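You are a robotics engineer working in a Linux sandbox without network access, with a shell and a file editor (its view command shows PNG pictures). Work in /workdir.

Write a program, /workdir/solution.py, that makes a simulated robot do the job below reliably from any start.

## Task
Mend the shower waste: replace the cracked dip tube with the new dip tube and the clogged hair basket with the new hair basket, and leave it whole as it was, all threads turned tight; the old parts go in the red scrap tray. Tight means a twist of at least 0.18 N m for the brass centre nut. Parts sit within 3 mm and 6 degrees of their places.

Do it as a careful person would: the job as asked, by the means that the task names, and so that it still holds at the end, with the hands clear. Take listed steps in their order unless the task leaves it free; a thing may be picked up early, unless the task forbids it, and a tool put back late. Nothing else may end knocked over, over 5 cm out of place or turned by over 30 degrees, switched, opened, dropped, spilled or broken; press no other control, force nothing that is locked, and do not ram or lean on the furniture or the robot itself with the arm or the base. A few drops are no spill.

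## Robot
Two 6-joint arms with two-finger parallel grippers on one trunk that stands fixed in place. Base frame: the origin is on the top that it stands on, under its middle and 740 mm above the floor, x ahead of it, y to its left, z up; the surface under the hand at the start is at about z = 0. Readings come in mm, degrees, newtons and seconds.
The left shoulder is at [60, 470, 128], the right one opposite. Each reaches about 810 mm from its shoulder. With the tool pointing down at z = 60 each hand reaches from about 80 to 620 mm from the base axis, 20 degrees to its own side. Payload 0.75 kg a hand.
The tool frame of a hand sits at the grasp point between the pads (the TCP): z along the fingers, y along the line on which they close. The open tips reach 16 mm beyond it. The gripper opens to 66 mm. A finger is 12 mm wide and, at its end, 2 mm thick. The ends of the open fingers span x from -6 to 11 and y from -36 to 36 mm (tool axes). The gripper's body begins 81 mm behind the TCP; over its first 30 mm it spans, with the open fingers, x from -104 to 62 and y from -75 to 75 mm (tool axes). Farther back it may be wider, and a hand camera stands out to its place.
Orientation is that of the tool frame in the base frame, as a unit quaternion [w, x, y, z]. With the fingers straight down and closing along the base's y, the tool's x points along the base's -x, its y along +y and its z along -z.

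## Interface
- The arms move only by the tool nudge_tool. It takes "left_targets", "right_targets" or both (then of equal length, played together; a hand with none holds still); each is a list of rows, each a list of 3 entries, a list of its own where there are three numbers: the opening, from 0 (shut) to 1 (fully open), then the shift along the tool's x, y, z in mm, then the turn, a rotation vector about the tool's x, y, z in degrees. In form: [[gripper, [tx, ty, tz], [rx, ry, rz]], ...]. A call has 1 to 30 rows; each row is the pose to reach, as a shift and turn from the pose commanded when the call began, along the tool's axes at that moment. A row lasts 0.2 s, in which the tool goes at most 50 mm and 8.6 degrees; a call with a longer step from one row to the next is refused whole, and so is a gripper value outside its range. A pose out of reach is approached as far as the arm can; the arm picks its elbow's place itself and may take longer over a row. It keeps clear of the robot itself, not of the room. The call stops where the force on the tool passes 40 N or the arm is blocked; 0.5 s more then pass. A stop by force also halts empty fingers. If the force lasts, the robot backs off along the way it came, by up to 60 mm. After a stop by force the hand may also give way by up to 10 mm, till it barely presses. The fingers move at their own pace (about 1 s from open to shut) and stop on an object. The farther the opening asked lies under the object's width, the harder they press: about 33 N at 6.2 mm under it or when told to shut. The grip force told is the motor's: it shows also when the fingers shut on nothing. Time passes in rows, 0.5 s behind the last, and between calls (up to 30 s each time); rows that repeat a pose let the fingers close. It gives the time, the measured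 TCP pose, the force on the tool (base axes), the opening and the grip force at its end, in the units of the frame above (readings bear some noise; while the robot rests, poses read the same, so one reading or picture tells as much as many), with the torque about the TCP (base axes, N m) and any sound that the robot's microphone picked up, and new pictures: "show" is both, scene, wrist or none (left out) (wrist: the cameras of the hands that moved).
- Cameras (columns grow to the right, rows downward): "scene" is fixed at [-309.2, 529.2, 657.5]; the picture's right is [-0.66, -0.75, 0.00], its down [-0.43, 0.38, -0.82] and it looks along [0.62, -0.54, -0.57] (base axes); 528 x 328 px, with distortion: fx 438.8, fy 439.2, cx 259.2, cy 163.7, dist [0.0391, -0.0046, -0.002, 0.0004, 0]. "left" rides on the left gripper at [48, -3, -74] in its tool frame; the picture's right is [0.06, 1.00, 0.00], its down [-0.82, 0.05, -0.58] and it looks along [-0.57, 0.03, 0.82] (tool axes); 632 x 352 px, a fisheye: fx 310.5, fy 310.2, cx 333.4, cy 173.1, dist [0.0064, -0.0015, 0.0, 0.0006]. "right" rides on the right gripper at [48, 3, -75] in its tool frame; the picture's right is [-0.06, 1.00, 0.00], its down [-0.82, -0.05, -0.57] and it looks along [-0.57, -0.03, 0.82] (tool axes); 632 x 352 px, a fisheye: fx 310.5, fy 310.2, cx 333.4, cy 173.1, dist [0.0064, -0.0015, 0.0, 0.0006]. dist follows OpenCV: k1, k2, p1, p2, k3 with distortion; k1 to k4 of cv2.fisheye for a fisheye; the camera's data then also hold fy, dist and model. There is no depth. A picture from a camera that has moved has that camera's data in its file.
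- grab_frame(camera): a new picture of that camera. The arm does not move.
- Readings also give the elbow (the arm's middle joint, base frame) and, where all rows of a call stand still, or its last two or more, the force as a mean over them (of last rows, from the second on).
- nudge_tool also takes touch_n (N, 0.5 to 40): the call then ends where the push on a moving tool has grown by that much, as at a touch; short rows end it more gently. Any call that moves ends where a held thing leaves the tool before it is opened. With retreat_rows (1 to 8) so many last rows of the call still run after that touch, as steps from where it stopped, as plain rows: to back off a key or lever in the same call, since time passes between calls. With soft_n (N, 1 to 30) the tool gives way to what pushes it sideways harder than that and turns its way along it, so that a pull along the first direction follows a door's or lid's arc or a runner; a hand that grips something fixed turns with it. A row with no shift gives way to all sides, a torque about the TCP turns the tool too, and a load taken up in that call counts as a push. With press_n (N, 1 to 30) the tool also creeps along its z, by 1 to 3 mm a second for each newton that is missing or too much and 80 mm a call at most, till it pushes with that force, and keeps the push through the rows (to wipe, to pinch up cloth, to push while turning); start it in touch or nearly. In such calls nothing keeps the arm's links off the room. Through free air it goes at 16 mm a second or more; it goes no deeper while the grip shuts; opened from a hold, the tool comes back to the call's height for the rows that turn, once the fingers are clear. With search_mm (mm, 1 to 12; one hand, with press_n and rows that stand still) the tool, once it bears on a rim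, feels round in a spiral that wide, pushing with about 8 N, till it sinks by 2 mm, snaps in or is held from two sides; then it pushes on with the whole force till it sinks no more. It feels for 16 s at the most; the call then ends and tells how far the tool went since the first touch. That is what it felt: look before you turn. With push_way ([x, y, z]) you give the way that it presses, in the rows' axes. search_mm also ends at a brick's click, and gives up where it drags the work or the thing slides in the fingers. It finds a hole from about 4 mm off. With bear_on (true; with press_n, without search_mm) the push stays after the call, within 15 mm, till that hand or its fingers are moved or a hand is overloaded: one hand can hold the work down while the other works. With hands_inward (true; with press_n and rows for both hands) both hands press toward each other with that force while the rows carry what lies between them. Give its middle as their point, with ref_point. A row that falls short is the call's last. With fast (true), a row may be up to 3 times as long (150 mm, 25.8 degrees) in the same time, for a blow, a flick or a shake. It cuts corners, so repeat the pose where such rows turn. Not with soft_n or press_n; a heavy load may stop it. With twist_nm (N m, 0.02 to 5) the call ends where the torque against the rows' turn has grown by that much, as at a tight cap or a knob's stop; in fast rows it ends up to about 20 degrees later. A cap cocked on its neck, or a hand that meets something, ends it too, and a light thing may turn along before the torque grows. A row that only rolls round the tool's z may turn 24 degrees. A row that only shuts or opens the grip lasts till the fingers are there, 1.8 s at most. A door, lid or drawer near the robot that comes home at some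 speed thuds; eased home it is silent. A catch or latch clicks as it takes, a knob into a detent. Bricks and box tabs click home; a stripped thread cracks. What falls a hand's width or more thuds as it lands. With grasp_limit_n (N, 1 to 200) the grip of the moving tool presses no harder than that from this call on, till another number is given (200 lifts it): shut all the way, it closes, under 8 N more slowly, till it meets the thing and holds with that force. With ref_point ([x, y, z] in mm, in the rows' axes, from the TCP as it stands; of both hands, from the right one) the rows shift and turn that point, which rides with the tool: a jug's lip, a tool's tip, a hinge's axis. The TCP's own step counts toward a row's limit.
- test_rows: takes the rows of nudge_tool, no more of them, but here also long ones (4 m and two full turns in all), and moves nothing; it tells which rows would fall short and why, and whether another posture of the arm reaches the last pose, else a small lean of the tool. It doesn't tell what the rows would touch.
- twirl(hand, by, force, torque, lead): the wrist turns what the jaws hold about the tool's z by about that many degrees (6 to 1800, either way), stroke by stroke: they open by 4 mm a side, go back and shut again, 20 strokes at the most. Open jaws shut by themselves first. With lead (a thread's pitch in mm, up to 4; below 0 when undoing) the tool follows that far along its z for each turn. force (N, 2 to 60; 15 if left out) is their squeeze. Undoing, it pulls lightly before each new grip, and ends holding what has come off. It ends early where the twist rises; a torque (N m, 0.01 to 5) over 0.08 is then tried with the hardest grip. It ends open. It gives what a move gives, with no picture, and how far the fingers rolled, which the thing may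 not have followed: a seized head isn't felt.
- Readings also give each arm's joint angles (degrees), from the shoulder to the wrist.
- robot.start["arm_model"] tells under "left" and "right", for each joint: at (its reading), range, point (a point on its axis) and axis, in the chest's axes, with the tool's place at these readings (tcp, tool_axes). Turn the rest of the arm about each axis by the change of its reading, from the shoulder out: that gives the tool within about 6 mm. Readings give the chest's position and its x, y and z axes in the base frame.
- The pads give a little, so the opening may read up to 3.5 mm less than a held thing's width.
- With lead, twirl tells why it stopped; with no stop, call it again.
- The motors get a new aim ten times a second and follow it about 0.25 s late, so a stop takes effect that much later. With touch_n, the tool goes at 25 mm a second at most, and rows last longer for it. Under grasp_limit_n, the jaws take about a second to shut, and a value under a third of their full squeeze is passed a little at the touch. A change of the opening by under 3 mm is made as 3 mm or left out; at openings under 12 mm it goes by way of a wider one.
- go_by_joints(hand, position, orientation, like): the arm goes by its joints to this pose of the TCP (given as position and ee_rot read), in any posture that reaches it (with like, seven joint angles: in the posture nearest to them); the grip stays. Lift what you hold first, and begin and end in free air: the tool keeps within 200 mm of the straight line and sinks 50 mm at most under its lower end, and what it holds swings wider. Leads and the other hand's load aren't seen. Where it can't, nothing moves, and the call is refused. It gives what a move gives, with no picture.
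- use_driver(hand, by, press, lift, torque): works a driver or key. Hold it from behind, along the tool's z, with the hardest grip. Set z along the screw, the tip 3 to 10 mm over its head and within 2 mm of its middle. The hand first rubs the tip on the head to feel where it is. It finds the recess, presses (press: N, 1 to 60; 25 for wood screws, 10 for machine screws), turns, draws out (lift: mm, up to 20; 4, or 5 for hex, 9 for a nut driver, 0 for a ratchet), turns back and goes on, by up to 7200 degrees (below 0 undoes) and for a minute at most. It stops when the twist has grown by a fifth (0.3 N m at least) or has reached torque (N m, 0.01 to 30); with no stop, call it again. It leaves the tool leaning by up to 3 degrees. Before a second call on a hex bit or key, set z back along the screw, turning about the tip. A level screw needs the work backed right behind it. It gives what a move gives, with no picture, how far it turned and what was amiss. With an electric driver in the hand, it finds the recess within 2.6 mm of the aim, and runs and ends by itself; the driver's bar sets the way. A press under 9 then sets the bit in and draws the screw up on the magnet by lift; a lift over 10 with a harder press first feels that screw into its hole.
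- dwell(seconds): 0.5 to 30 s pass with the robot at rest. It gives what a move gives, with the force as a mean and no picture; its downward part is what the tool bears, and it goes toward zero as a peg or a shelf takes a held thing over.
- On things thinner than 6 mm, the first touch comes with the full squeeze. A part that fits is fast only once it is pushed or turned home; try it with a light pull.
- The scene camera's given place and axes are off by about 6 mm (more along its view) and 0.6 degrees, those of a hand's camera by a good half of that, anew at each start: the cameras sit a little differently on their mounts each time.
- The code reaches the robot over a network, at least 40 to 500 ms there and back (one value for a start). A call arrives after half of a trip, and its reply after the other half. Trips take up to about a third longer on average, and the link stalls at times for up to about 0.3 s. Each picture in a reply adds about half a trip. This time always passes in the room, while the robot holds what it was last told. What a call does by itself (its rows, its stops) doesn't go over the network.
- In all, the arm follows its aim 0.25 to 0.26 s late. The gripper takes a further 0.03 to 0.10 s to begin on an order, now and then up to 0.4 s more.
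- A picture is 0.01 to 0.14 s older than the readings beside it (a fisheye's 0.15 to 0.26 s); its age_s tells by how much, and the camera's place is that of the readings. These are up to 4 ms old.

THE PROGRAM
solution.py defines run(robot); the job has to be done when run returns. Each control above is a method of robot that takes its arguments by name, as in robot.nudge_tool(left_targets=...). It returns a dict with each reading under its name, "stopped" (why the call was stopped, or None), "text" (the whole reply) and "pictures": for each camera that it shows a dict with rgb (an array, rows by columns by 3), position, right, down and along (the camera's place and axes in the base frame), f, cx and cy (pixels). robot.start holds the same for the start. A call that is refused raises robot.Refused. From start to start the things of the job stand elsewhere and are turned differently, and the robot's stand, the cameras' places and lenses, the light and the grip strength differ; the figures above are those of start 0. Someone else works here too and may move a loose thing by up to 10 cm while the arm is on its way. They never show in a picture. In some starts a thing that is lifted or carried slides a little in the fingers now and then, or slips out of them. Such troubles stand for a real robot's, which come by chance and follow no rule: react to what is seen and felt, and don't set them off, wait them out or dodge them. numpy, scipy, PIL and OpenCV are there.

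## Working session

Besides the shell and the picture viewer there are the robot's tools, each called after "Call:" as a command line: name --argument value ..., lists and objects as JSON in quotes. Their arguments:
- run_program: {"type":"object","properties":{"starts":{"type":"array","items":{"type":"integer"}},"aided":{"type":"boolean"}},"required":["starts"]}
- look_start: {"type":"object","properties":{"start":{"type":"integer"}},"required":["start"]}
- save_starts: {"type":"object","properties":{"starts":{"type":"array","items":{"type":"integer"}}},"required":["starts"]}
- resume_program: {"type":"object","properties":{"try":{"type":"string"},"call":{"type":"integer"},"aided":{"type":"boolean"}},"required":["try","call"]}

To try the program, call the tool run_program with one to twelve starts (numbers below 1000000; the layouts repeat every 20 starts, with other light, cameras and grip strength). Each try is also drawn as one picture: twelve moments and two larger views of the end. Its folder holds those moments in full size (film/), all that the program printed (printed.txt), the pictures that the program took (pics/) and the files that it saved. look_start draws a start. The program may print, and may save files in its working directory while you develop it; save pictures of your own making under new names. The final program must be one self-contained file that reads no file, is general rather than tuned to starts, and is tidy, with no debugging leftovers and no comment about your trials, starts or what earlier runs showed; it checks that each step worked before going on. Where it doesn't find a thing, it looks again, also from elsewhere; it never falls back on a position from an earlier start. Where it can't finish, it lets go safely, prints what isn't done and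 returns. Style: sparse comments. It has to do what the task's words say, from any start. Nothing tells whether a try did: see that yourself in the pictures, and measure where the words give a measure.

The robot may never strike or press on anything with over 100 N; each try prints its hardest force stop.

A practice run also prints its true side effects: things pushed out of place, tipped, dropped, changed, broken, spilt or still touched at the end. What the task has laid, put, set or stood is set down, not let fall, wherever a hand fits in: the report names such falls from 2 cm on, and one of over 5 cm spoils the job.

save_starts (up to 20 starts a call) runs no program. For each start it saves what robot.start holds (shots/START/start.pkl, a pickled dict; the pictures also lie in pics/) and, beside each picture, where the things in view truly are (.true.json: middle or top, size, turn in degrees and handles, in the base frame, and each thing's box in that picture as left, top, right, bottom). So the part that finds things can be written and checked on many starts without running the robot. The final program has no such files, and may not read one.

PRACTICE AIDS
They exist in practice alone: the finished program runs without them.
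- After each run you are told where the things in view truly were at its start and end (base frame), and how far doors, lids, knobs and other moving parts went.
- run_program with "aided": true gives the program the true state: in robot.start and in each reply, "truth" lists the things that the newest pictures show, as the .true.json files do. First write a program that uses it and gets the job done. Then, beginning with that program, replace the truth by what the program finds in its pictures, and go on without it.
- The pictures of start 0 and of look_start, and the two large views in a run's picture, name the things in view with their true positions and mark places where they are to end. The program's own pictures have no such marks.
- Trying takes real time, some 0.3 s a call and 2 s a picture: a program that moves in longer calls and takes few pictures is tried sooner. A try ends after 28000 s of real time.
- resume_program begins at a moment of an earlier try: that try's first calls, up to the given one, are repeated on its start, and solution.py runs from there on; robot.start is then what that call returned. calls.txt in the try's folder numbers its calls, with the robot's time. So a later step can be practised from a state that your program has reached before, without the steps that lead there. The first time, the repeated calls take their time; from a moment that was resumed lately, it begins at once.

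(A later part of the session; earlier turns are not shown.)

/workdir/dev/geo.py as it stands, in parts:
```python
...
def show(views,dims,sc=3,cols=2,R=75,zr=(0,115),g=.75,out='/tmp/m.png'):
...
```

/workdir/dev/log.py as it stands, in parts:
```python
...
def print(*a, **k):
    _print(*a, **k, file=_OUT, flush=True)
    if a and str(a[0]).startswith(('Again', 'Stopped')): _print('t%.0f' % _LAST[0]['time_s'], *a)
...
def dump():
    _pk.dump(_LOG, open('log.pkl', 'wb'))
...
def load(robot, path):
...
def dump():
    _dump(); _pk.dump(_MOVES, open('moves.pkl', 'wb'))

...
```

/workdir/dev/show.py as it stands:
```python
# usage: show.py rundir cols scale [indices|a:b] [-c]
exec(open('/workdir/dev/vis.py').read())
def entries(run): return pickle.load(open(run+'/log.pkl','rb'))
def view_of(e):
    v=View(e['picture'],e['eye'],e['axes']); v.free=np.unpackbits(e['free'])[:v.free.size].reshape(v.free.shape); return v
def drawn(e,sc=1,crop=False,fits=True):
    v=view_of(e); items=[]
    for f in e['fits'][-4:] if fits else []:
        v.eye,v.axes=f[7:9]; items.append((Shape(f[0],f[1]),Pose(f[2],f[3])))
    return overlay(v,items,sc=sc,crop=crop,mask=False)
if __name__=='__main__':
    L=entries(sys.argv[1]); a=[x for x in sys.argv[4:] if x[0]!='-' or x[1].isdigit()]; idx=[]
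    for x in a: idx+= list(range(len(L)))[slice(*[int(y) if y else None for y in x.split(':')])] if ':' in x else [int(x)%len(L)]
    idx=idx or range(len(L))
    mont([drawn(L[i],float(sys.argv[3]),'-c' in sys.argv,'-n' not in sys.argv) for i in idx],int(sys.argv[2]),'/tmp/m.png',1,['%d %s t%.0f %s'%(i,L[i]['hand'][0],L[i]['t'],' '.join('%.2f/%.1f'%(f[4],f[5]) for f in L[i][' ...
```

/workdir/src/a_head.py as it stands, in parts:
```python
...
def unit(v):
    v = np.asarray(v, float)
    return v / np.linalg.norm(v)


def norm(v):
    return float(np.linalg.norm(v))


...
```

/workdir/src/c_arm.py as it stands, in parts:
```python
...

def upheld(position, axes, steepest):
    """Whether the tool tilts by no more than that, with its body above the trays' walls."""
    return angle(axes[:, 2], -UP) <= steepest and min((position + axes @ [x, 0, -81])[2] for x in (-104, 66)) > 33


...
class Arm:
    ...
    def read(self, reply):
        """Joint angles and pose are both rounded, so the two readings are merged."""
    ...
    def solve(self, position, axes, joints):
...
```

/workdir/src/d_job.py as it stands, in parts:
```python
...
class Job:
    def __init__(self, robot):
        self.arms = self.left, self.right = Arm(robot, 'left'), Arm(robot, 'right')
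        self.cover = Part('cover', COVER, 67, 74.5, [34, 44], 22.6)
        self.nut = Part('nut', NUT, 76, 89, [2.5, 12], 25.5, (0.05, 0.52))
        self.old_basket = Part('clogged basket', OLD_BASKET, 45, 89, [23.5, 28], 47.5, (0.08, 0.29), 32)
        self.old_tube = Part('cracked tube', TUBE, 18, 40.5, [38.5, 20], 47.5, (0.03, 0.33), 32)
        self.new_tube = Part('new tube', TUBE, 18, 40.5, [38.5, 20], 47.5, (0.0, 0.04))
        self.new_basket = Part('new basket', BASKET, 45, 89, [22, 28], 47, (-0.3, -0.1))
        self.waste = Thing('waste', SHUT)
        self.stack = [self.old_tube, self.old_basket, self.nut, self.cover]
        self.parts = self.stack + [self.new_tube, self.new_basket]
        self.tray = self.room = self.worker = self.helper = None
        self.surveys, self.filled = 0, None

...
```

View /tmp/m.png

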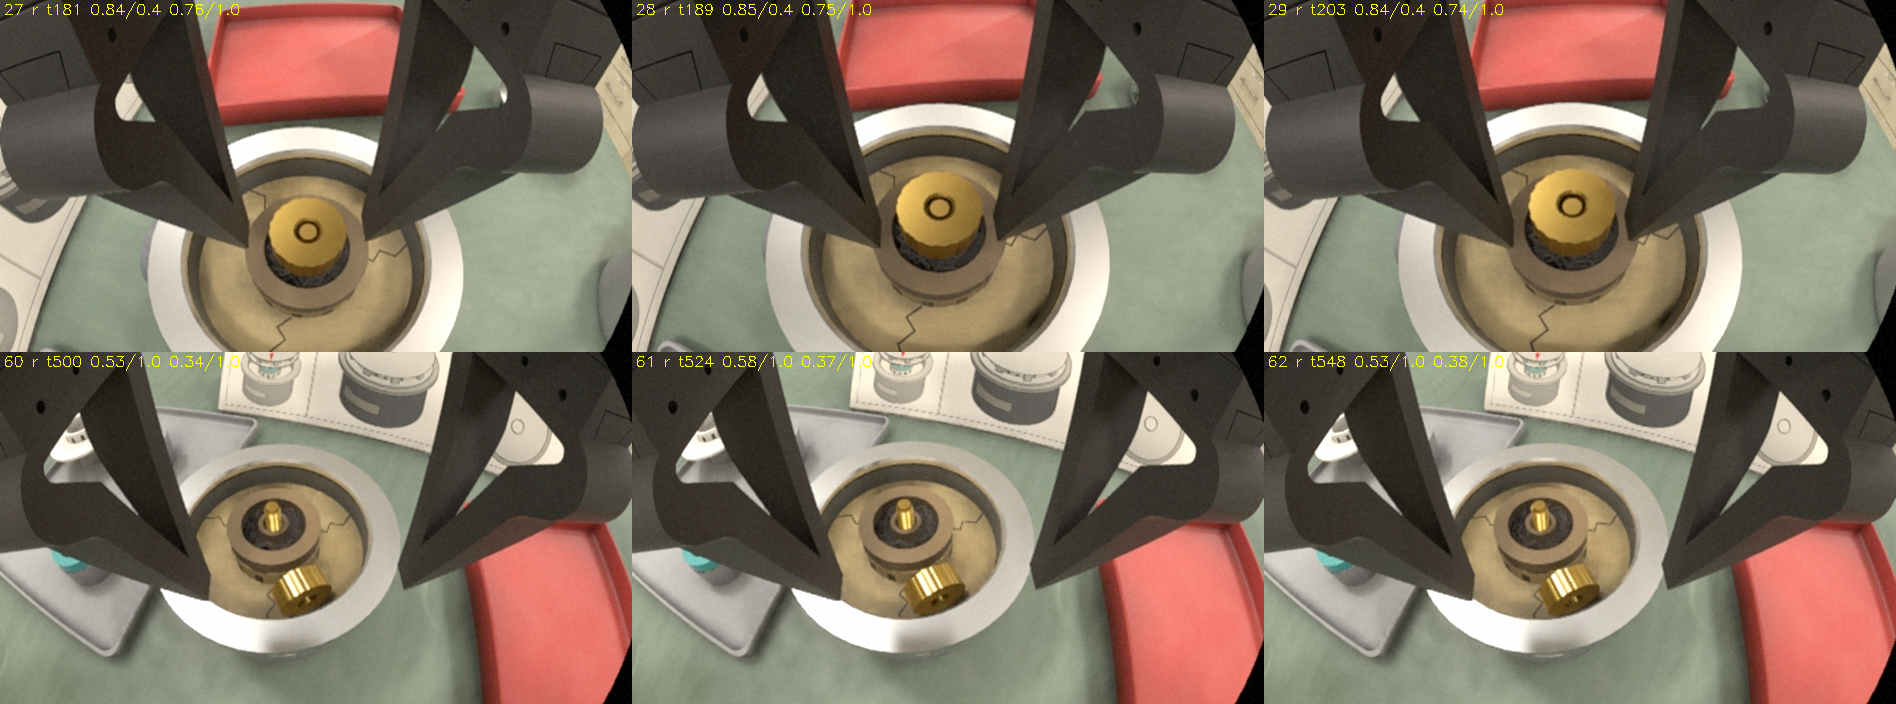

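```bash
cd /workdir; cat dev/mkdrops.py dev/t_any.py; python3 - <<'E'
import pickle
D=pickle.load(open('/workdir/dev/drops.pkl','rb'))
print(len(D), type(D[0]))
for d in D: print({k:(v if not isinstance(v,(list,dict)) else type(v).__name__+str(len(v))) for k,v in d.items()} if isinstance(d,dict) else [type(x) for x in d])
E
```

```text
exec(open('/workdir/dev/show.py').read().split("if __name__")[0])
import re
TRUE = {'cover': 'chrome waste cover', 'nut': 'brass centre nut', 'clogged basket': 'clogged hair basket', 'cracked tube': 'cracked dip tube', 'new tube': 'new dip tube', 'new basket': 'new hair basket'}
RING = {'nut':(NUT,9,14),'clogged basket':(OLD_BASKET,20.5,30),'cracked tube':(TUBE,37,37),'new tube':(TUBE,37,37),'new basket':(BASKET,20.5,30),'cover':(COVER,40,28)}
D=[]
for s in (20,21,23,24,25,27,29,30):
    L=entries('runs/039_start%d'%s)
    for l in open('runs/039_start%d/dev.txt'%s):
        m=re.match(r'LANDED (.*) from \[(.*?)\] (.*) look (\d+)',l)
        if not m or m[3]=='None': continue
        n,i=m[1],int(m[4]); t=next(t for t in L[i]['truth'] if t['name']==TRUE[n] and 'centre' in t)
        sh,r,z=RING[n]; tint=None
        for e in L[i-1::-1]:
            f=[f for f in e['fits'] if f[0]==sh.edges and f[4]>.4]
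            if f and e['hand']==L[i]['hand']:
                v=view_of(e); tint=v.tint(Pose(*f[-1][2:4]),r,z); break
        body=[f for e in L[:i] for f in e['fits'] if f[0][0][0]==66 and f[4]>.5][-1]
        D.append(dict(s=s,name=n,at=np.array(m[2].split(),float),truth=t,tint=tint,waste=body[2],views=[{k:v for k,v in e.items() if k not in('fits',)} for e in L[i:i+(5 if t['tilt']>=6 else 1)]]))
pickle.dump(D,open('dev/drops.pkl','wb'))
for n in RING:
    if n=='cover': continue
    print(n)
    for d in D:
        if d['name']!=n: continue
        v=view_of(d['views'][0]); t=d['truth']; c=np.array(t['centre'],float)
        uv=v.project(c); R=310*t['size'][0]*.42/norm(c-v.eye)
        yy,xx=np.mgrid[:352,:632]; m=(np.hypot(xx-uv[0],yy-uv[1])<R)&(v.free>0)
        T=tints(v.lab[m]); print('  ',d['s'],t['tilt'],d['tint'],np.median(T,0),'d50/75 %.2f %.2f'%tuple(np.percentile(np.linalg.norm(T-d['tint'],axis=1),[50,75])),'L',np.percentile(v.lab[m][:,0],[25,75]).round(),'bg',np.median(tints(v.lab[v.free>0]),0),np.median(v.lab[v.free>0][:,0]).round())
exec(open('/workdir/dev/show.py').read().split("if __name__")[0])
ROUND={'nut':NUT.all_round((8,0),(4.7,14),(4.7,0)),'clogged basket':OLD_BASKET.all_round((18.9,0),(8,30)),'new basket':BASKET.all_round((24.5,21)),'cracked tube':TUBE.all_round((49.5,34),(24,0),(20.3,0)),'cover':COVER.all_round()}
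ROUND['new tube']=ROUND['cracked tube']
TINT={'nut':(0.06,0.52),'clogged basket':(0.08,0.29),'cracked tube':(0.03,0.33),'new tube':(0,0.04),'new basket':(-0.3,-0.1),'cover':None}
def axes_set(step):
    return [turn(t*heading(a))@UP for t in np.linspace(0,180,round(180/step)+1) for a in np.linspace(0,360,max(1,round(360*np.sin(np.radians(t))/step)),endpoint=False)]
def share(v,sh,p,tint):
    pts=np.vstack([circle(p,r1-1.5,z)[::4] for _,r1,z0,z1 in sh.solids for z in (z0+1,z1-1)])
    at=v.index(v.project(pts)); free=v.free[at]>0
    return np.mean(np.linalg.norm(tints(v.lab[at][free])-tint,axis=1)<0.2) if free.sum()>5 else 0
def guesses(v,sh,tint,middle,spread,depth,step,others=(),keep=12):
    n=max(0,int(np.ceil((spread-30)/50))); found=[]
    for tile in np.mgrid[-n:n+1,-n:n+1,0:1].reshape(3,-1).T*50.0:
        if norm(tile)<spread+30:
            for ax in axes_set(step):
                found+=v.candidates(sh,Pose(middle+tile-ax*sh.height/2,ax),26 if n else spread,depth,others,1)
    found=[p for p in found if sh.bottom(p)>-15]
    found=sorted(found,key=lambda p:-p.score)[:30*keep]
    found=sorted(found,key=lambda p:-p.score*share(v,sh,p,tint))[:keep]
    fits=[v.refine(sh,p,p,20,15,others) for p in found]
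    for p in fits: p.score*=min(1,p.seen/0.5)*share(v,sh,p,tint)**.5
    return sorted(fits,key=lambda p:-p.score)
D=pickle.load(open('dev/drops.pkl','rb'))
if __name__=='__main__' and sys.argv[1]=='near':
    ims=[];tags=[]
    for d in D:
        if len(d['views'])<5: continue
        t0=time.time(); sh=ROUND[d['name']]; c=np.array(d['truth']['centre'],float); others=[(BODY,Pose(d['waste']))]
        V=[view_of(e) for e in d['views'][2:]]; res=[]
        for v in V:
            for p in guesses(v,sh,TINT[d['name']],c+[5,-5,6],12,14,24,others,8)[:4]:
                F=[p if w is v else w.fit(sh,p,4,5,8,others,1) for w in V]
                res.append((np.mean([f.score*min(1,f.seen/.5) if f is not p else f.score for f in F]),F))
        res.sort(key=lambda r:-r[0]); sc,F=res[0]
        alt=next((r for r in res if angle(r[1][0].axis,F[0].axis)>40),(0,))[0]
        print(d['s'],d['name'],d['truth']['tilt'],'sc %.2f alt %.2f'%(sc,alt),[round(angle(f.axis,UP)) for f in F],*[(f.at(sh.height/2)-c).round() for f in F],'%.1fs'%(time.time()-t0))
        ims.append(cv2.resize(overlay(V[0],[(sh,F[0])],sc=3,mask=False),(300,300))); tags.append(d['name'])
    mont(ims,5,'/tmp/m.png',1,tags)
if __name__=='__main__' and sys.argv[1]=='wide':
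    for d in D[int(sys.argv[2])::2]:
        if d['name']=='cover' or (len(d['views'])<5 and d['name']!='nut'): continue
        t0=time.time(); sh=ROUND[d['name']]; c=np.array(d['truth']['centre'],float); v=view_of(d['views'][0])
        G=guesses(v,sh,TINT[d['name']],np.r_[d['at'][:2],50],130,42,45,[(BODY,Pose(d['waste']))],16)
        ok=[norm(np.cross(p.at(sh.height/2)-c,unit(c-v.eye)))<sh.radius*.6 for p in G]
        print(d['s'],d['name'],d['truth']['tilt'],ok[0],'%.2f'%G[0].score,round(angle(G[0].axis,UP)),(G[0].at(sh.height/2)-c).round(),'good %.2f bad %.2f'%(max([p.score for p,o in zip(G,ok) if o],default=0),max([p.score for p,o in zip(G,ok) if not o],default=0)),'%.1fs'%(time.time()-t0),flush=True)
72 <class 'dict'>
{'s': 20, 'name': 'cover', 'at': array([219.7, -83.9, 110.3]), 'truth': 'dict6', 'tint': array([-0.00990767,  0.05042414], dtype=float32), 'waste': array([283.61330238, -31.95224661,   0.28706529]), 'views': 'list1'}
{'s': 20, 'name': 'cover', 'at': array([  68.3, -199.8,   30.3]), 'truth': 'dict6', 'tint': array([-0.01063896,  0.01912857], dtype=float32), 'waste': array([283.61330238, -31.95224661,   0.28706529]), 'views': 'list1'}
{'s': 20, 'name': 'clogged basket', 'at': array([285.9, -31. ,  91.4]), 'truth': 'dict6', 'tint': array([0.06269746, 0.27219152], dtype=float32), 'waste': array([285.8040577 , -29.87161962,  -0.49586016]), 'views': 'list1'}
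{'s': 20, 'name': 'clogged basket', 'at': array([ 269.1, -143.1,  116.2]), 'truth': 'dict6', 'tint': array([0.06264019, 0.27812174], dtype=float32), 'waste': array([285.8040577 , -29.87161962,  -0.49586016]), 'views': 'list5'}
{'s': 20, 'name': 'new tube', 'at': array([274.6, 303. , 106.5]), 'truth': 'dict6', 'tint': array([0.00217243, 0.05671617], dtype=float32), 'waste': array([285.66496477, -30.37992098,  -0.31117865]), 'views': 'list1'}
{'s': 20, 'name': 'new tube', 'at': array([303.4, 310.3, 103.6]), 'truth': 'dict6', 'tint': array([0.00250093, 0.05884482], dtype=float32), 'waste': array([285.66496477, -30.37992098,  -0.31117865]), 'views': 'list1'}
{'s': 20, 'name': 'new basket', 'at': array([253.4, 201.3, 107.3]), 'truth': 'dict6', 'tint': array([-0.27585807, -0.0704543 ], dtype=float32), 'waste': array([ 297.67004742, -152.60491579,   -0.44988954]), 'views': 'list1'}
{'s': 20, 'name': 'new basket', 'at': array([251.8, 220.7,  56. ]), 'truth': 'dict6', 'tint': array([-0.30460283, -0.09569387], dtype=float32), 'waste': array([ 297.67004742, -152.60491579,   -0.44988954]), 'views': 'list1'}
{'s': 21, 'name': 'cover', 'at': array([  66.4, -200.5,   34.1]), 'truth': 'dict6', 'tint': array([-0.00426296,  0.05980358], dtype=float32), 'waste': array([201.42907166, -26.70791092,   0.70843876]), 'views': 'list1'}
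{'s': 21, 'name': 'cover', 'at': array([  68.5, -195.8,  107.8]), 'truth': 'dict6', 'tint': array([-0.00433215,  0.08255601], dtype=float32), 'waste': array([201.42907166, -26.70791092,   0.70843876]), 'views': 'list1'}
{'s': 21, 'name': 'nut', 'at': array([142.6, -96.3, 109.6]), 'truth': 'dict6', 'tint': array([0.08219521, 0.58967495], dtype=float32), 'waste': array([ 1.98859931e+02, -3.12340768e+01,  1.66510694e-01]), 'views': 'list5'}
{'s': 21, 'name': 'clogged basket', 'at': array([ 220.1, -113.5,  114.2]), 'truth': 'dict6', 'tint': array([0.07051157, 0.28506526], dtype=float32), 'waste': array([ 1.98408890e+02, -3.07702089e+01, -7.50504747e-02]), 'views': 'list1'}
{'s': 21, 'name': 'clogged basket', 'at': array([ 241.7, -238.4,   37.3]), 'truth': 'dict6', 'tint': array([0.06980568, 0.2831508 ], dtype=float32), 'waste': array([ 1.98408890e+02, -3.07702089e+01, -7.50504747e-02]), 'views': 'list1'}
{'s': 21, 'name': 'cracked tube', 'at': array([ 245.1, -107.5,  112.3]), 'truth': 'dict6', 'tint': array([0.02376551, 0.32875192], dtype=float32), 'waste': array([ 1.98436856e+02, -3.04945092e+01,  1.48877319e-02]), 'views': 'list1'}
{'s': 21, 'name': 'cracked tube', 'at': array([ 329.4, -261.8,  118.6]), 'truth': 'dict6', 'tint': array([0.02444607, 0.29655918], dtype=float32), 'waste': array([ 1.98436856e+02, -3.04945092e+01,  1.48877319e-02]), 'views': 'list1'}
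{'s': 21, 'name': 'new tube', 'at': array([248. , 223.8, 112.7]), 'truth': 'dict6', 'tint': array([-0.02414596,  0.05577641], dtype=float32), 'waste': array([ 1.98436856e+02, -3.04945092e+01,  1.48877319e-02]), 'views': 'list1'}
{'s': 21, 'name': 'new tube', 'at': array([305.8, 282.4, 105.6]), 'truth': 'dict6', 'tint': array([-0.02430967,  0.05566909], dtype=float32), 'waste': array([ 1.98436856e+02, -3.04945092e+01,  1.48877319e-02]), 'views': 'list1'}
{'s': 21, 'name': 'new basket', 'at': array([204.8, 265.5, 107.8]), 'truth': 'dict6', 'tint': array([-0.3593306 , -0.09162422], dtype=float32), 'waste': array([197.98958129, -30.82408622,  -0.47696865]), 'views': 'list1'}
{'s': 21, 'name': 'new basket', 'at': array([199.9, -30.7, 104.5]), 'truth': 'dict6', 'tint': array([-0.35910535, -0.09329695], dtype=float32), 'waste': array([197.98958129, -30.82408622,  -0.47696865]), 'views': 'list5'}
{'s': 23, 'name': 'nut', 'at': array([151., 138., 109.]), 'truth': 'dict6', 'tint': array([0.03937531, 0.56878275], dtype=float32), 'waste': array([328.62905189,  56.55446473,  -0.34970099]), 'views': 'list1'}
{'s': 23, 'name': 'nut', 'at': array([161. , 132.1,  20.5]), 'truth': 'dict6', 'tint': array([0.02267991, 0.5617914 ], dtype=float32), 'waste': array([328.62905189,  56.55446473,  -0.34970099]), 'views': 'list1'}
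{'s': 23, 'name': 'nut', 'at': array([159.2, 131. ,  17.9]), 'truth': 'dict6', 'tint': array([0.01949589, 0.56119543], dtype=float32), 'waste': array([328.62905189,  56.55446473,  -0.34970099]), 'views': 'list1'}
{'s': 23, 'name': 'clogged basket', 'at': array([ 269.3, -273.4,  126.8]), 'truth': 'dict6', 'tint': array([0.03746465, 0.24735776], dtype=float32), 'waste': array([329.26039464,  56.2165462 ,  -0.49963613]), 'views': 'list1'}
{'s': 23, 'name': 'cracked tube', 'at': array([ 376.6, -369.4,  127.1]), 'truth': 'dict6', 'tint': array([-0.00825779,  0.3044911 ], dtype=float32), 'waste': array([329.05718597,  56.87717884,  -0.34947508]), 'views': 'list5'}
{'s': 23, 'name': 'new tube', 'at': array([257.9, 166.2, 120.3]), 'truth': 'dict6', 'tint': array([-0.01355144,  0.04645785], dtype=float32), 'waste': array([327.69040142,  56.26329392,  -0.89841881]), 'views': 'list5'}
{'s': 23, 'name': 'new basket', 'at': array([328.8,  57.2,  52.9]), 'truth': 'dict6', 'tint': array([-0.2922283 , -0.16590235], dtype=float32), 'waste': array([328.8937329 ,  56.17311942,  -0.4114167 ]), 'views': 'list1'}
{'s': 24, 'name': 'cover', 'at': array([  68.5, -200.1,   70.7]), 'truth': 'dict6', 'tint': array([0.02162439, 0.09435469], dtype=float32), 'waste': array([ 3.32972083e+02, -5.93988501e+01,  6.71167896e-02]), 'views': 'list1'}
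{'s': 24, 'name': 'cover', 'at': array([  68.3, -198.6,   32.3]), 'truth': 'dict6', 'tint': array([0.02262651, 0.06450783], dtype=float32), 'waste': array([ 3.32972083e+02, -5.93988501e+01,  6.71167896e-02]), 'views': 'list1'}
{'s': 24, 'name': 'nut', 'at': array([289.8, -85.8, 109. ]), 'truth': 'dict6', 'tint': array([0.07437664, 0.58081126], dtype=float32), 'waste': array([ 3.30726436e+02, -6.44636677e+01,  1.17536827e-01]), 'views': 'list5'}
{'s': 24, 'name': 'clogged basket', 'at': array([ 231.8, -331.1,  112.7]), 'truth': 'dict6', 'tint': array([0.10390456, 0.2900055 ], dtype=float32), 'waste': array([ 3.30384375e+02, -6.38147437e+01,  2.04492801e-01]), 'views': 'list1'}
{'s': 24, 'name': 'clogged basket', 'at': array([ 336. , -301.5,   96.9]), 'truth': 'dict6', 'tint': array([0.10129803, 0.29776436], dtype=float32), 'waste': array([ 3.30384375e+02, -6.38147437e+01,  2.04492801e-01]), 'views': 'list1'}
{'s': 24, 'name': 'cracked tube', 'at': array([332.9, -65.4, 105.3]), 'truth': 'dict6', 'tint': array([0.04091057, 0.33214745], dtype=float32), 'waste': array([ 3.30695806e+02, -6.35653402e+01, -1.04832423e-01]), 'views': 'list1'}
{'s': 24, 'name': 'cracked tube', 'at': array([ 320.3, -153.1,  113.4]), 'truth': 'dict6', 'tint': array([0.04152406, 0.30802408], dtype=float32), 'waste': array([ 3.30695806e+02, -6.35653402e+01, -1.04832423e-01]), 'views': 'list1'}
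{'s': 24, 'name': 'new tube', 'at': array([342.3, 196.2,  55.1]), 'truth': 'dict6', 'tint': array([-0.00587486,  0.032384  ], dtype=float32), 'waste': array([ 3.30695806e+02, -6.35653402e+01, -1.04832423e-01]), 'views': 'list1'}
{'s': 24, 'name': 'new tube', 'at': array([340.4, 198.5, 107.1]), 'truth': 'dict6', 'tint': array([-0.00490898,  0.03033811], dtype=float32), 'waste': array([ 3.30695806e+02, -6.35653402e+01, -1.04832423e-01]), 'views': 'list1'}
{'s': 24, 'name': 'new basket', 'at': array([253.6, 219.7,  97.4]), 'truth': 'dict6', 'tint': array([-0.21806589, -0.07812239], dtype=float32), 'waste': array([330.4737677 , -63.48279835,  -0.61290656]), 'views': 'list1'}
{'s': 24, 'name': 'new basket', 'at': array([251.3, 221.5,  55.1]), 'truth': 'dict6', 'tint': array([-0.2251715 , -0.07981013], dtype=float32), 'waste': array([330.4737677 , -63.48279835,  -0.61290656]), 'views': 'list1'}
{'s': 25, 'name': 'cover', 'at': array([ 385.3, -407.4,   13.5]), 'truth': 'dict6', 'tint': array([0.02608439, 0.13138333], dtype=float32), 'waste': array([150.74850263, -12.52730625,   0.17034137]), 'views': 'list1'}
{'s': 25, 'name': 'cover', 'at': array([ 385.2, -407.7,   33.4]), 'truth': 'dict6', 'tint': array([0.02521807, 0.13048695], dtype=float32), 'waste': array([150.74850263, -12.52730625,   0.17034137]), 'views': 'list1'}
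{'s': 25, 'name': 'clogged basket', 'at': array([ 154.4, -257.3,  112.3]), 'truth': 'dict6', 'tint': array([0.11800396, 0.33946937], dtype=float32), 'waste': array([147.76665121, -17.88847603,  -0.26810213]), 'views': 'list5'}
{'s': 25, 'name': 'cracked tube', 'at': array([186.6, -97.4, 111.1]), 'truth': 'dict6', 'tint': array([0.06345954, 0.3810314 ], dtype=float32), 'waste': array([147.75541471, -17.91086421,  -0.2090748 ]), 'views': 'list5'}
{'s': 25, 'name': 'new tube', 'at': array([269.1, 229. ,  96.5]), 'truth': 'dict6', 'tint': array([0.02852849, 0.09267303], dtype=float32), 'waste': array([147.75541471, -17.91086421,  -0.2090748 ]), 'views': 'list1'}
{'s': 25, 'name': 'new tube', 'at': array([120.6, 145.7, 117.6]), 'truth': 'dict6', 'tint': array([0.02681807, 0.09157367], dtype=float32), 'waste': array([147.75541471, -17.91086421,  -0.2090748 ]), 'views': 'list1'}
{'s': 27, 'name': 'cover', 'at': array([  59.4, -200.7,  109.6]), 'truth': 'dict6', 'tint': array([-0.00712658,  0.10193738], dtype=float32), 'waste': array([ 2.70685501e+02, -1.61497718e+01,  2.41339501e-01]), 'views': 'list1'}
{'s': 27, 'name': 'cover', 'at': array([  58.7, -197. ,  107.1]), 'truth': 'dict6', 'tint': array([-0.00623125,  0.0938419 ], dtype=float32), 'waste': array([ 2.70685501e+02, -1.61497718e+01,  2.41339501e-01]), 'views': 'list1'}
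{'s': 27, 'name': 'clogged basket', 'at': array([ 237. , -331.1,  124.8]), 'truth': 'dict6', 'tint': array([0.06066155, 0.27727658], dtype=float32), 'waste': array([271.28811036, -15.8172809 ,  -0.45657988]), 'views': 'list1'}
{'s': 27, 'name': 'cracked tube', 'at': array([ 313.8, -247.3,   34.4]), 'truth': 'dict6', 'tint': array([0.0094912 , 0.31904587], dtype=float32), 'waste': array([ 2.71320597e+02, -1.55336561e+01, -2.03322917e-01]), 'views': 'list1'}
{'s': 27, 'name': 'new tube', 'at': array([314.9, 220.9, 104.2]), 'truth': 'dict6', 'tint': array([-0.02211054,  0.04947661], dtype=float32), 'waste': array([ 2.71320597e+02, -1.55336561e+01, -2.03322917e-01]), 'views': 'list1'}
{'s': 27, 'name': 'new tube', 'at': array([263.8,   4.3, 110.2]), 'truth': 'dict6', 'tint': array([-0.02198754,  0.07033531], dtype=float32), 'waste': array([270.45683543, -16.02881267,   1.36994037]), 'views': 'list5'}
{'s': 27, 'name': 'new basket', 'at': array([197.8, 254. ,  52.7]), 'truth': 'dict6', 'tint': array([-0.34956527, -0.09319869], dtype=float32), 'waste': array([270.45683543, -16.02881267,   1.36994037]), 'views': 'list1'}
{'s': 27, 'name': 'new basket', 'at': array([202.9,  40.7, 109.9]), 'truth': 'dict6', 'tint': array([-0.34661365, -0.09199661], dtype=float32), 'waste': array([270.45683543, -16.02881267,   1.36994037]), 'views': 'list1'}
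{'s': 27, 'name': 'new basket', 'at': array([ 68. , 200. ,  59.8]), 'truth': 'dict6', 'tint': array([-0.3213959 , -0.08313821], dtype=float32), 'waste': array([253.24035626, -40.11061772,  -0.50538342]), 'views': 'list1'}
{'s': 29, 'name': 'cover', 'at': array([  69.2, -198.9,  109.3]), 'truth': 'dict6', 'tint': array([0.0077673 , 0.08839666], dtype=float32), 'waste': array([292.24353026, -13.6406045 ,   0.34721307]), 'views': 'list1'}
{'s': 29, 'name': 'cover', 'at': array([  68.1, -199.9,   33.3]), 'truth': 'dict6', 'tint': array([0.00588603, 0.06267777], dtype=float32), 'waste': array([292.24353026, -13.6406045 ,   0.34721307]), 'views': 'list1'}
{'s': 29, 'name': 'nut', 'at': array([ 131.9, -120. ,   33.4]), 'truth': 'dict6', 'tint': array([0.09304857, 0.59259593], dtype=float32), 'waste': array([ 2.93673163e+02, -1.30306898e+01,  2.76218636e-01]), 'views': 'list1'}
{'s': 29, 'name': 'nut', 'at': array([ 132.4, -120.4,   32.5]), 'truth': 'dict6', 'tint': array([0.09180209, 0.6021377 ], dtype=float32), 'waste': array([ 2.93673163e+02, -1.30306898e+01,  2.76218636e-01]), 'views': 'list1'}
{'s': 29, 'name': 'clogged basket', 'at': array([ 272.6, -326. ,  126. ]), 'truth': 'dict6', 'tint': array([0.08045595, 0.28907937], dtype=float32), 'waste': array([293.45399451, -12.8063394 ,  -0.3393335 ]), 'views': 'list1'}
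{'s': 29, 'name': 'cracked tube', 'at': array([293.2, -13.1, 102. ]), 'truth': 'dict6', 'tint': array([0.03462104, 0.34819433], dtype=float32), 'waste': array([ 2.93267781e+02, -1.26126194e+01,  4.08188112e-03]), 'views': 'list1'}
{'s': 29, 'name': 'cracked tube', 'at': array([ 373. , -304.5,  118.1]), 'truth': 'dict6', 'tint': array([0.02560772, 0.33344686], dtype=float32), 'waste': array([ 2.93267781e+02, -1.26126194e+01,  4.08188112e-03]), 'views': 'list5'}
{'s': 29, 'name': 'new tube', 'at': array([372. , 246.2, 107.1]), 'truth': 'dict6', 'tint': array([-0.01793126,  0.00748039], dtype=float32), 'waste': array([ 2.93267781e+02, -1.26126194e+01,  4.08188112e-03]), 'views': 'list1'}
{'s': 29, 'name': 'new tube', 'at': array([371.3, 246.7,  97. ]), 'truth': 'dict6', 'tint': array([-0.01550422,  0.00805276], dtype=float32), 'waste': array([ 2.93267781e+02, -1.26126194e+01,  4.08188112e-03]), 'views': 'list1'}
{'s': 29, 'name': 'new basket', 'at': array([254.3, 142.9,  97.9]), 'truth': 'dict6', 'tint': array([-0.30789587, -0.13298512], dtype=float32), 'waste': array([293.21829702, -12.39304337,  -0.61536439]), 'views': 'list1'}
{'s': 29, 'name': 'new basket', 'at': array([253.3, 143.1, 105.6]), 'truth': 'dict6', 'tint': array([-0.314086  , -0.13010821], dtype=float32), 'waste': array([293.21829702, -12.39304337,  -0.61536439]), 'views': 'list1'}
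{'s': 30, 'name': 'cover', 'at': array([ 145.8, -118.7,  107.1]), 'truth': 'dict6', 'tint': array([0.00298044, 0.11090322], dtype=float32), 'waste': array([ 2.02440510e+02, -6.28485231e+01, -1.46157120e-01]), 'views': 'list1'}
{'s': 30, 'name': 'cover', 'at': array([  67.9, -198.8,   71.2]), 'truth': 'dict6', 'tint': array([0.00198014, 0.10750425], dtype=float32), 'waste': array([ 2.02440510e+02, -6.28485231e+01, -1.46157120e-01]), 'views': 'list1'}
{'s': 30, 'name': 'clogged basket', 'at': array([ 222.7, -148.1,  115.8]), 'truth': 'dict6', 'tint': array([0.08207672, 0.29889813], dtype=float32), 'waste': array([204.17350541, -60.94271804,  -0.66917212]), 'views': 'list1'}
{'s': 30, 'name': 'clogged basket', 'at': array([ 250.5, -272.5,  119.8]), 'truth': 'dict6', 'tint': array([0.08596283, 0.30912927], dtype=float32), 'waste': array([204.17350541, -60.94271804,  -0.66917212]), 'views': 'list1'}
{'s': 30, 'name': 'clogged basket', 'at': array([ 231. , -141.2,   49.6]), 'truth': 'dict6', 'tint': array([0.06818148, 0.26991642], dtype=float32), 'waste': array([204.17350541, -60.94271804,  -0.66917212]), 'views': 'list5'}
{'s': 30, 'name': 'cracked tube', 'at': array([ 287.5, -219.3,  116.2]), 'truth': 'dict6', 'tint': array([0.02798989, 0.34508088], dtype=float32), 'waste': array([204.19952451, -60.4308157 ,  -0.42597836]), 'views': 'list5'}
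{'s': 30, 'name': 'new tube', 'at': array([348.4, 193.8,  54.6]), 'truth': 'dict6', 'tint': array([0.00351796, 0.03354085], dtype=float32), 'waste': array([204.19952451, -60.4308157 ,  -0.42597836]), 'views': 'list1'}
{'s': 30, 'name': 'new tube', 'at': array([293.4, 165.9, 107.8]), 'truth': 'dict6', 'tint': array([0.00402306, 0.03690219], dtype=float32), 'waste': array([204.19952451, -60.4308157 ,  -0.42597836]), 'views': 'list5'}
{'s': 30, 'name': 'new basket', 'at': array([219.9,  41.7, 105.8]), 'truth': 'dict6', 'tint': array([-0.2741629 , -0.08714825], dtype=float32), 'waste': array([204.19952451, -60.4308157 ,  -0.42597836]), 'views': 'list5'}
```

```bash
cd /workdir; cat dev/drops.py; grep -h -A1 "^examined" runs/04[01]_*/dev.txt | cut -c1-120 | paste - - - | cut -c1-200 | head -70
```

```text
class Skip(Exception): pass
_SLIP['per'] = 2
def _locate(self, arm, part):
    self.unstack(part); self.release(arm, part)
    at = part.pose.foot
    way = arm.toward(at); t = None
    for shift in (0 * UP, 80 * heading(way + 180), 90 * heading(way + 90), 90 * heading(way - 90)):
        point = np.r_[at[:2], 62] + shift
        point[0] = max(point[0], 150 - abs(point[1]) / 1.2)
        self.peek(arm, point, way, 170)
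        t = true_of(arm, part)
        if t: break
    w = self.waste.pose
    print('LANDED', part.name, 'from', at, t and (t['centre'], 'tilt', t['tilt'], t['foot_top_z'], 'r %.0f' % w.offset(np.array(t['centre']))[0]), 'look', len(_LOG) - 1)
    if t is None: raise Skip
    c = np.array(t['centre'])
    if t['tilt'] < 6:
        part.pose = Pose(np.r_[c[:2], t['foot_top_z'][0]]); return
    for yaw, gap in ((0, 100), (0, 60), (70, 60), (-70, 60)):
        self.peek(arm, np.r_[c[:2], max(c[2] + 15, 60 if w.offset(c)[0] < 130 else 0)], way + yaw, gap)
    raise Skip
Job.locate = _locate
def run(robot):
    job = Job(robot)
    steps = job.steps()
    for k in (0, 1, 2, 3, 4, 5, 6):
        try: job.attempt(steps[k][1])
        except (Skip, Trouble) as e:
            print('skip', k, repr(e))
            bad = [p for p in (job.cover, job.nut, job.old_basket, job.old_tube, job.new_tube) if p not in job.stack]
    job.leave()
examined 0.69 (array([254.8, 252.9,  27.7]), 1)	     T new dip tube [254.0, 254.0, 28.0] yaw 86.0 tilt 0 [4.0, 52.0]	--
examined 0.69 (array([ -3.9, 252.4,  21.4]), 0)	     T new dip tube [-6.0, 251.0, 24.0] yaw 64.0 tilt 0 [0.0, 48.0]	--
examined 0.68 (array([283.4, -32.4,  80.7]), 180)	     T chrome waste cover [275.0, -31.0, 91.0] yaw -94.0 tilt 0 [68.0, 113.0]	--
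examined 0 None	     T brass centre nut [134.0, -143.0, 13.0] yaw -150.0 tilt 90 [-3.0, 30.0]	--
examined 0.61 (array([ 145. , -142. ,    9.8]), 89)	     T brass centre nut [134.0, -143.0, 13.0] yaw -150.0 tilt 90 [-3.0, 30.0]	--
examined 0.65 (array([ 160.1, -163.4,    3.8]), 2)	     T brass centre nut [149.0, -167.0, 7.0] yaw -142.0 tilt 180 [0.0, 14.0]	--
examined 0.69 (array([321.2, 306.4,  24.8]), 0)	Again: the new tube got away.	--
examined 0.71 (array([202.6, -27.4,  42.5]), 1)	Again: the new tube got away.	--
examined 0.64 (array([ 170.1, -181.2,    4.7]), 2)	     T brass centre nut [178.0, -183.0, 7.0] yaw -96.0 tilt 0 [0.0, 14.0]	--
examined 0.63 (array([ 170.3, -182. ,    5.3]), 1)	     T brass centre nut [179.0, -183.0, 7.0] yaw -96.0 tilt 0 [0.0, 14.0]	--
examined 0.74 (array([247.3, 244.8,  18.8]), 1)	     T new hair basket [256.0, 244.0, 19.0] yaw -101.0 tilt 0 [4.0, 34.0]	--
examined 0.67 (array([243. , -59.3,  79.7]), 180)	     T chrome waste cover [242.0, -59.0, 91.0] yaw -79.0 tilt 0 [68.0, 113.0]	--
examined 0.76 (array([131.2,  99.8,   6.9]), 1)	     T brass centre nut [127.0, 100.0, 7.0] yaw -114.0 tilt 0 [0.0, 14.0]	--
examined 0.8 (array([ 227. , -187.2,   19.1]), 1)	     T clogged hair basket [224.0, -188.0, 19.0] yaw -91.0 tilt 0 [4.0, 34.0]	--
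examined 0.79 (array([ 229.8, -193. ,   19.2]), 1)	     T clogged hair basket [227.0, -194.0, 19.0] yaw -92.0 tilt 0 [4.0, 34.0]	--
examined 0.67 (array([356.1,  13.9,  42.6]), 1)	     T cracked dip tube [353.0, 14.0, 42.0] yaw -91.0 tilt 0 [18.0, 66.0]	--
examined 0.76 (array([256.2, 293.8,  18.8]), 1)	     T new hair basket [253.0, 293.0, 19.0] yaw 152.0 tilt 0 [4.0, 34.0]	--
examined 0.87 (array([357.1,  14.8,  60.1]), 0)	     T new hair basket [353.0, 15.0, 60.0] yaw 156.0 tilt 0 [45.0, 75.0]	--
examined 0.21 (array([ 80.7, 127.4,  37.5]), 94)	     T brass centre nut [61.0, 116.0, 7.0] yaw -117.0 tilt 0 [0.0, 14.0]	--
examined 0.73 (array([ 65.5, 115.5,   7.4]), 1)	     T brass centre nut [61.0, 116.0, 7.0] yaw -117.0 tilt 0 [0.0, 14.0]	--
examined 0.16 (array([ 35.5, 153.3,  43.7]), 92)	     T chrome waste cover [44.0, 204.0, 23.0] yaw -108.0 tilt 0 [0.0, 45.0]	--
examined 0.66 (array([ 55. , 202. ,  10.4]), 179)	     T chrome waste cover [44.0, 204.0, 23.0] yaw -108.0 tilt 0 [0.0, 45.0]	--
examined 0.66 (array([ 106.6, -186.6,   10.8]), 180)	     T chrome waste cover [105.0, -184.0, 23.0] yaw -74.0 tilt 0 [0.0, 45.0]	--
examined 0.74 (array([336.1,  63.1,  43.5]), 178)	     T clogged hair basket [326.0, 59.0, 60.0] yaw -130.0 tilt 0 [45.0, 75.0]	--
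examined 0.68 (array([325.9, -59.6,  84.7]), 173)	     T chrome waste cover [339.0, -62.0, 91.0] yaw -75.0 tilt 0 [68.0, 113.0]	--
examined 0.7 (array([  17.7, -127.9,   10.5]), 179)	     T chrome waste cover [13.0, -127.0, 23.0] yaw -85.0 tilt 0 [0.0, 45.0]	--
examined 0.65 (array([ -67.4, -165.3,   10. ]), 179)	     T chrome waste cover [-73.0, -164.0, 23.0] yaw -84.0 tilt 0 [0.0, 45.0]	--
examined 0.52 (array([ 115.1, -112.7,    5.2]), 0)	     T brass centre nut [110.0, -117.0, 7.0] yaw -95.0 tilt 0 [0.0, 14.0]	--
examined 0.61 (array([ 112.8, -112.2,    5.5]), 0)	     T brass centre nut [108.0, -117.0, 7.0] yaw -94.0 tilt 0 [0.0, 14.0]	--
examined 0.58 (array([ 94.2, -73.9,   1.8]), 1)	Again: the nut got away.	--
examined 0.6 (array([ 115.7, -111.4,    2.3]), 2)	249 t536 pick_up right nut	--
examined 0.6 (array([ 113.7, -111.6,    2.2]), 1)	     T brass centre nut [109.0, -116.0, 7.0] yaw -61.0 tilt 180 [0.0, 14.0]	--
examined 0.61 (array([ 115.6, -109.1,    2.6]), 2)	     T brass centre nut [110.0, -114.0, 7.0] yaw 62.0 tilt 180 [0.0, 14.0]	--
examined 0.59 (array([ 113.8, -111. ,    2.3]), 1)	Stopped, as the nut could not be stood up. Not done: undo the nut, scrap the clogged basket, scrap the cracked tube, fit	--
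examined 0 None	     T brass centre nut [266.0, -37.0, 68.0] yaw -45.0 tilt 90 [53.0, 82.0]	--
examined 0.48 (array([291. , -19.7,  76.9]), 166)	     T brass centre nut [266.0, -37.0, 68.0] yaw -45.0 tilt 90 [53.0, 82.0]	--
examined 0 None	     T brass centre nut [266.0, -37.0, 68.0] yaw -45.0 tilt 90 [53.0, 82.0]	--
examined 0.39 (array([300.8, -37.3,  99.1]), 0)	     T brass centre nut [266.0, -37.0, 68.0] yaw -45.0 tilt 90 [53.0, 82.0]	--
examined 0 None	     T brass centre nut [266.0, -37.0, 68.0] yaw -45.0 tilt 90 [53.0, 82.0]	--
examined 0.68 (array([266.2, -39.2,  67.1]), 91)	     T brass centre nut [266.0, -37.0, 68.0] yaw -45.0 tilt 90 [53.0, 82.0]	
```

```bash
cd /workdir; cat > dev/mkcases.py <<'E'
# builds dev/cases.pkl: near (3 views) and wide (1 view) cases with the truth
exec(open('/workdir/dev/show.py').read().split("if __name__")[0])
import re, os
TRUE = {'cover': 'chrome waste cover', 'nut': 'brass centre nut', 'clogged basket': 'clogged hair basket', 'cracked tube': 'cracked dip tube', 'new tube': 'new dip tube', 'new basket': 'new hair basket'}
STACK={1:['old_tube','old_basket','nut'],2:['old_tube','old_basket'],3:['old_tube'],4:[],5:[],6:['new_tube'],7:['new_tube','new_basket'],8:['new_tube','new_basket','nut']}
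STEP={'cover':1,'nut':2,'clogged basket':3,'cracked tube':4,'new tube':5,'new basket':6}
slim=lambda e:{k:v for k,v in e.items() if k not in('fits','truth')}
def aim(es):
    A=np.zeros((3,3)); b=np.zeros(3)
    for e in es:
        d=unit(e['tool']@[-1/3,0,1]); M=np.eye(3)-np.outer(d,d); A+=M; b+=M@e['position']
    return np.linalg.solve(A+1e-6*np.eye(3),b)
near,wide=[],[]
for d in pickle.load(open('dev/drops.pkl','rb')):
    base=dict(src='039_%d'%d['s'],name=d['name'],truth=d['truth'],waste=d['waste'],stack=STACK[STEP[d['name']]])
    wide.append(dict(base,view=slim(d['views'][0]),point=np.r_[d['at'][:2],50]))
    if len(d['views'])==5: near.append(dict(base,views=[slim(e) for e in d['views'][2:]],middle=np.array(d['truth']['centre'])+[5,-5,6.]))
for r in sorted(glob.glob('runs/04[0-9]_start*')+glob.glob('runs/0[5-9][0-9]_start*')):
    if not os.path.exists(r+'/log.pkl'): continue
    T=open(r+'/dev.txt').read().split('\n')
    if not any(' examine ' in l for l in T): continue
    L=entries(r); step=0; ts=np.array([e['t'] for e in L])
    for l in T:
        m=re.match(r'\[s(\d).pkl',l)
        if m: step=int(m[1])
        m=re.match(r'\d+ t(\d+) (examine|search) (left|right) (.*)',l)
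        if not m or m[4] not in TRUE: continue
        i=int(np.searchsorted(ts,float(m[1])+0.6)); es=L[i:i+(3 if m[2]=='examine' else 1)]
        t=next((t for e in L[i:i+6] for t in e['truth'] or [] if t['name']==TRUE[m[4]] and 'centre' in t),None)
        if not t or not es: continue
        body=[f for e in L[:i] for f in e['fits'] if f[0][0][0]==66 and f[4]>.5][-1]
        base=dict(src=r[5:].replace('start',''),name=m[4],truth=t,waste=body[2],stack=STACK[step or STEP[m[4]]])
        if m[2]=='examine' and len(es)==3: near.append(dict(base,views=[slim(e) for e in es],middle=aim(es)))
        if m[2]=='search':
            e=es[0]; wide.append(dict(base,view=slim(e),point=e['position']-e['tool']@[60,0,-180]))
pickle.dump((near,wide),open('dev/cases.pkl','wb')); print(len(near),len(wide))
for k,c in enumerate(near): print(k,c['src'],c['name'],c['truth']['tilt'],(c['middle']-c['truth']['centre']).round(),'r %.0f z %.0f'%(norm((c['truth']['centre']-c['waste'])[:2]),c['truth']['centre'][2]))
E
python3 dev/mkcases.py
```

```text
51 98
0 039_20 clogged basket 25 [ 5. -5.  6.] r 36 z 79
1 039_21 nut 90 [ 5. -5.  6.] r 111 z 14
2 039_21 new basket 24 [ 5. -5.  6.] r 28 z 79
3 039_23 cracked tube 180 [ 5. -5.  6.] r 368 z 24
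4 039_23 new tube 10 [ 5. -5.  6.] r 163 z 36
5 039_24 nut 119 [ 5. -5.  6.] r 31 z 69
6 039_25 clogged basket 77 [ 5. -5.  6.] r 256 z 27
7 039_25 cracked tube 20 [ 5. -5.  6.] r 27 z 92
8 039_27 new tube 21 [ 5. -5.  6.] r 25 z 92
9 039_29 cracked tube 180 [ 5. -5.  6.] r 251 z 28
10 039_30 clogged basket 77 [ 5. -5.  6.] r 130 z 23
11 039_30 cracked tube 166 [ 5. -5.  6.] r 181 z 29
12 039_30 new tube 26 [ 5. -5.  6.] r 295 z 52
13 039_30 new basket 19 [ 5. -5.  6.] r 174 z 24
14 040_28 new tube 0 [-0. -2.  3.] r 315 z 28
15 040_28 new tube 0 [ 1.  2. -1.] r 425 z 24
16 041_0 cover 0 [  7.   0. -13.] r 9 z 91
17 041_1 nut 90 [ 69. 100.  37.] r 133 z 13
18 041_1 nut 90 [19. 15. -9.] r 133 z 13
19 041_1 nut 180 [12.  1.  1.] r 147 z 7
20 041_10 nut 0 [-9.  1.  1.] r 122 z 7
21 041_10 nut 0 [-9.  0.  1.] r 122 z 7
22 041_10 new basket 0 [-9.  3.  3.] r 311 z 19
23 041_11 cover 0 [  2.   3. -17.] r 1 z 91
24 041_14 nut 0 [ 4.  0. -0.] r 245 z 7
25 041_14 clogged basket 0 [ 4. -1. -0.] r 243 z 19
26 041_14 clogged basket 0 [ 4.  0. -0.] r 246 z 19
27 041_14 cracked tube 0 [ 5.  1. -3.] r 4 z 42
28 041_14 new basket 0 [3. 1. 2.] r 297 z 19
29 041_14 new basket 0 [ 5. -1.  0.] r 4 z 60
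30 041_14 nut 0 [55. -7. -0.] r 313 z 7
31 041_14 nut 0 [4. 2. 4.] r 313 z 7
32 041_17 cover 0 [ 16. -64.  -4.] r 299 z 23
33 041_17 cover 0 [11. -4. -3.] r 299 z 23
34 041_2 cover 0 [ 1. -4.  0.] r 248 z 23
35 041_3 clogged basket 0 [-0.  0.  3.] r 0 z 60
36 041_4 cover 0 [-4.  4. -5.] r 6 z 91
37 041_5 cover 0 [ 5. -0. -4.] r 180 z 23
38 041_5 cover 0 [ 4. -1. -4.] r 271 z 23
39 041_7 nut 0 [5. 1. 5.] r 192 z 7
40 041_7 nut 0 [7. 1. 5.] r 194 z 7
41 041_7 nut 180 [-16.  36. -61.] r 191 z 72
42 041_7 nut 179 [  6.   4. -65.] r 192 z 71
43 041_7 nut 180 [6. 4. 1.] r 192 z 7
44 041_7 nut 180 [6. 4. 1.] r 190 z 7
45 041_9 nut 90 [ 20.  35. -65.] r 34 z 68
46 041_9 nut 90 [  9.  14. -17.] r 34 z 68
47 041_9 nut 90 [ 13.  13. -63.] r 34 z 68
48 041_9 nut 90 [ 41. -21.  28.] r 34 z 68
49 041_9 nut 90 [ 23.  11. -70.] r 34 z 68
50 041_9 nut 90 [ 0. -7.  9.] r 34 z 68
```

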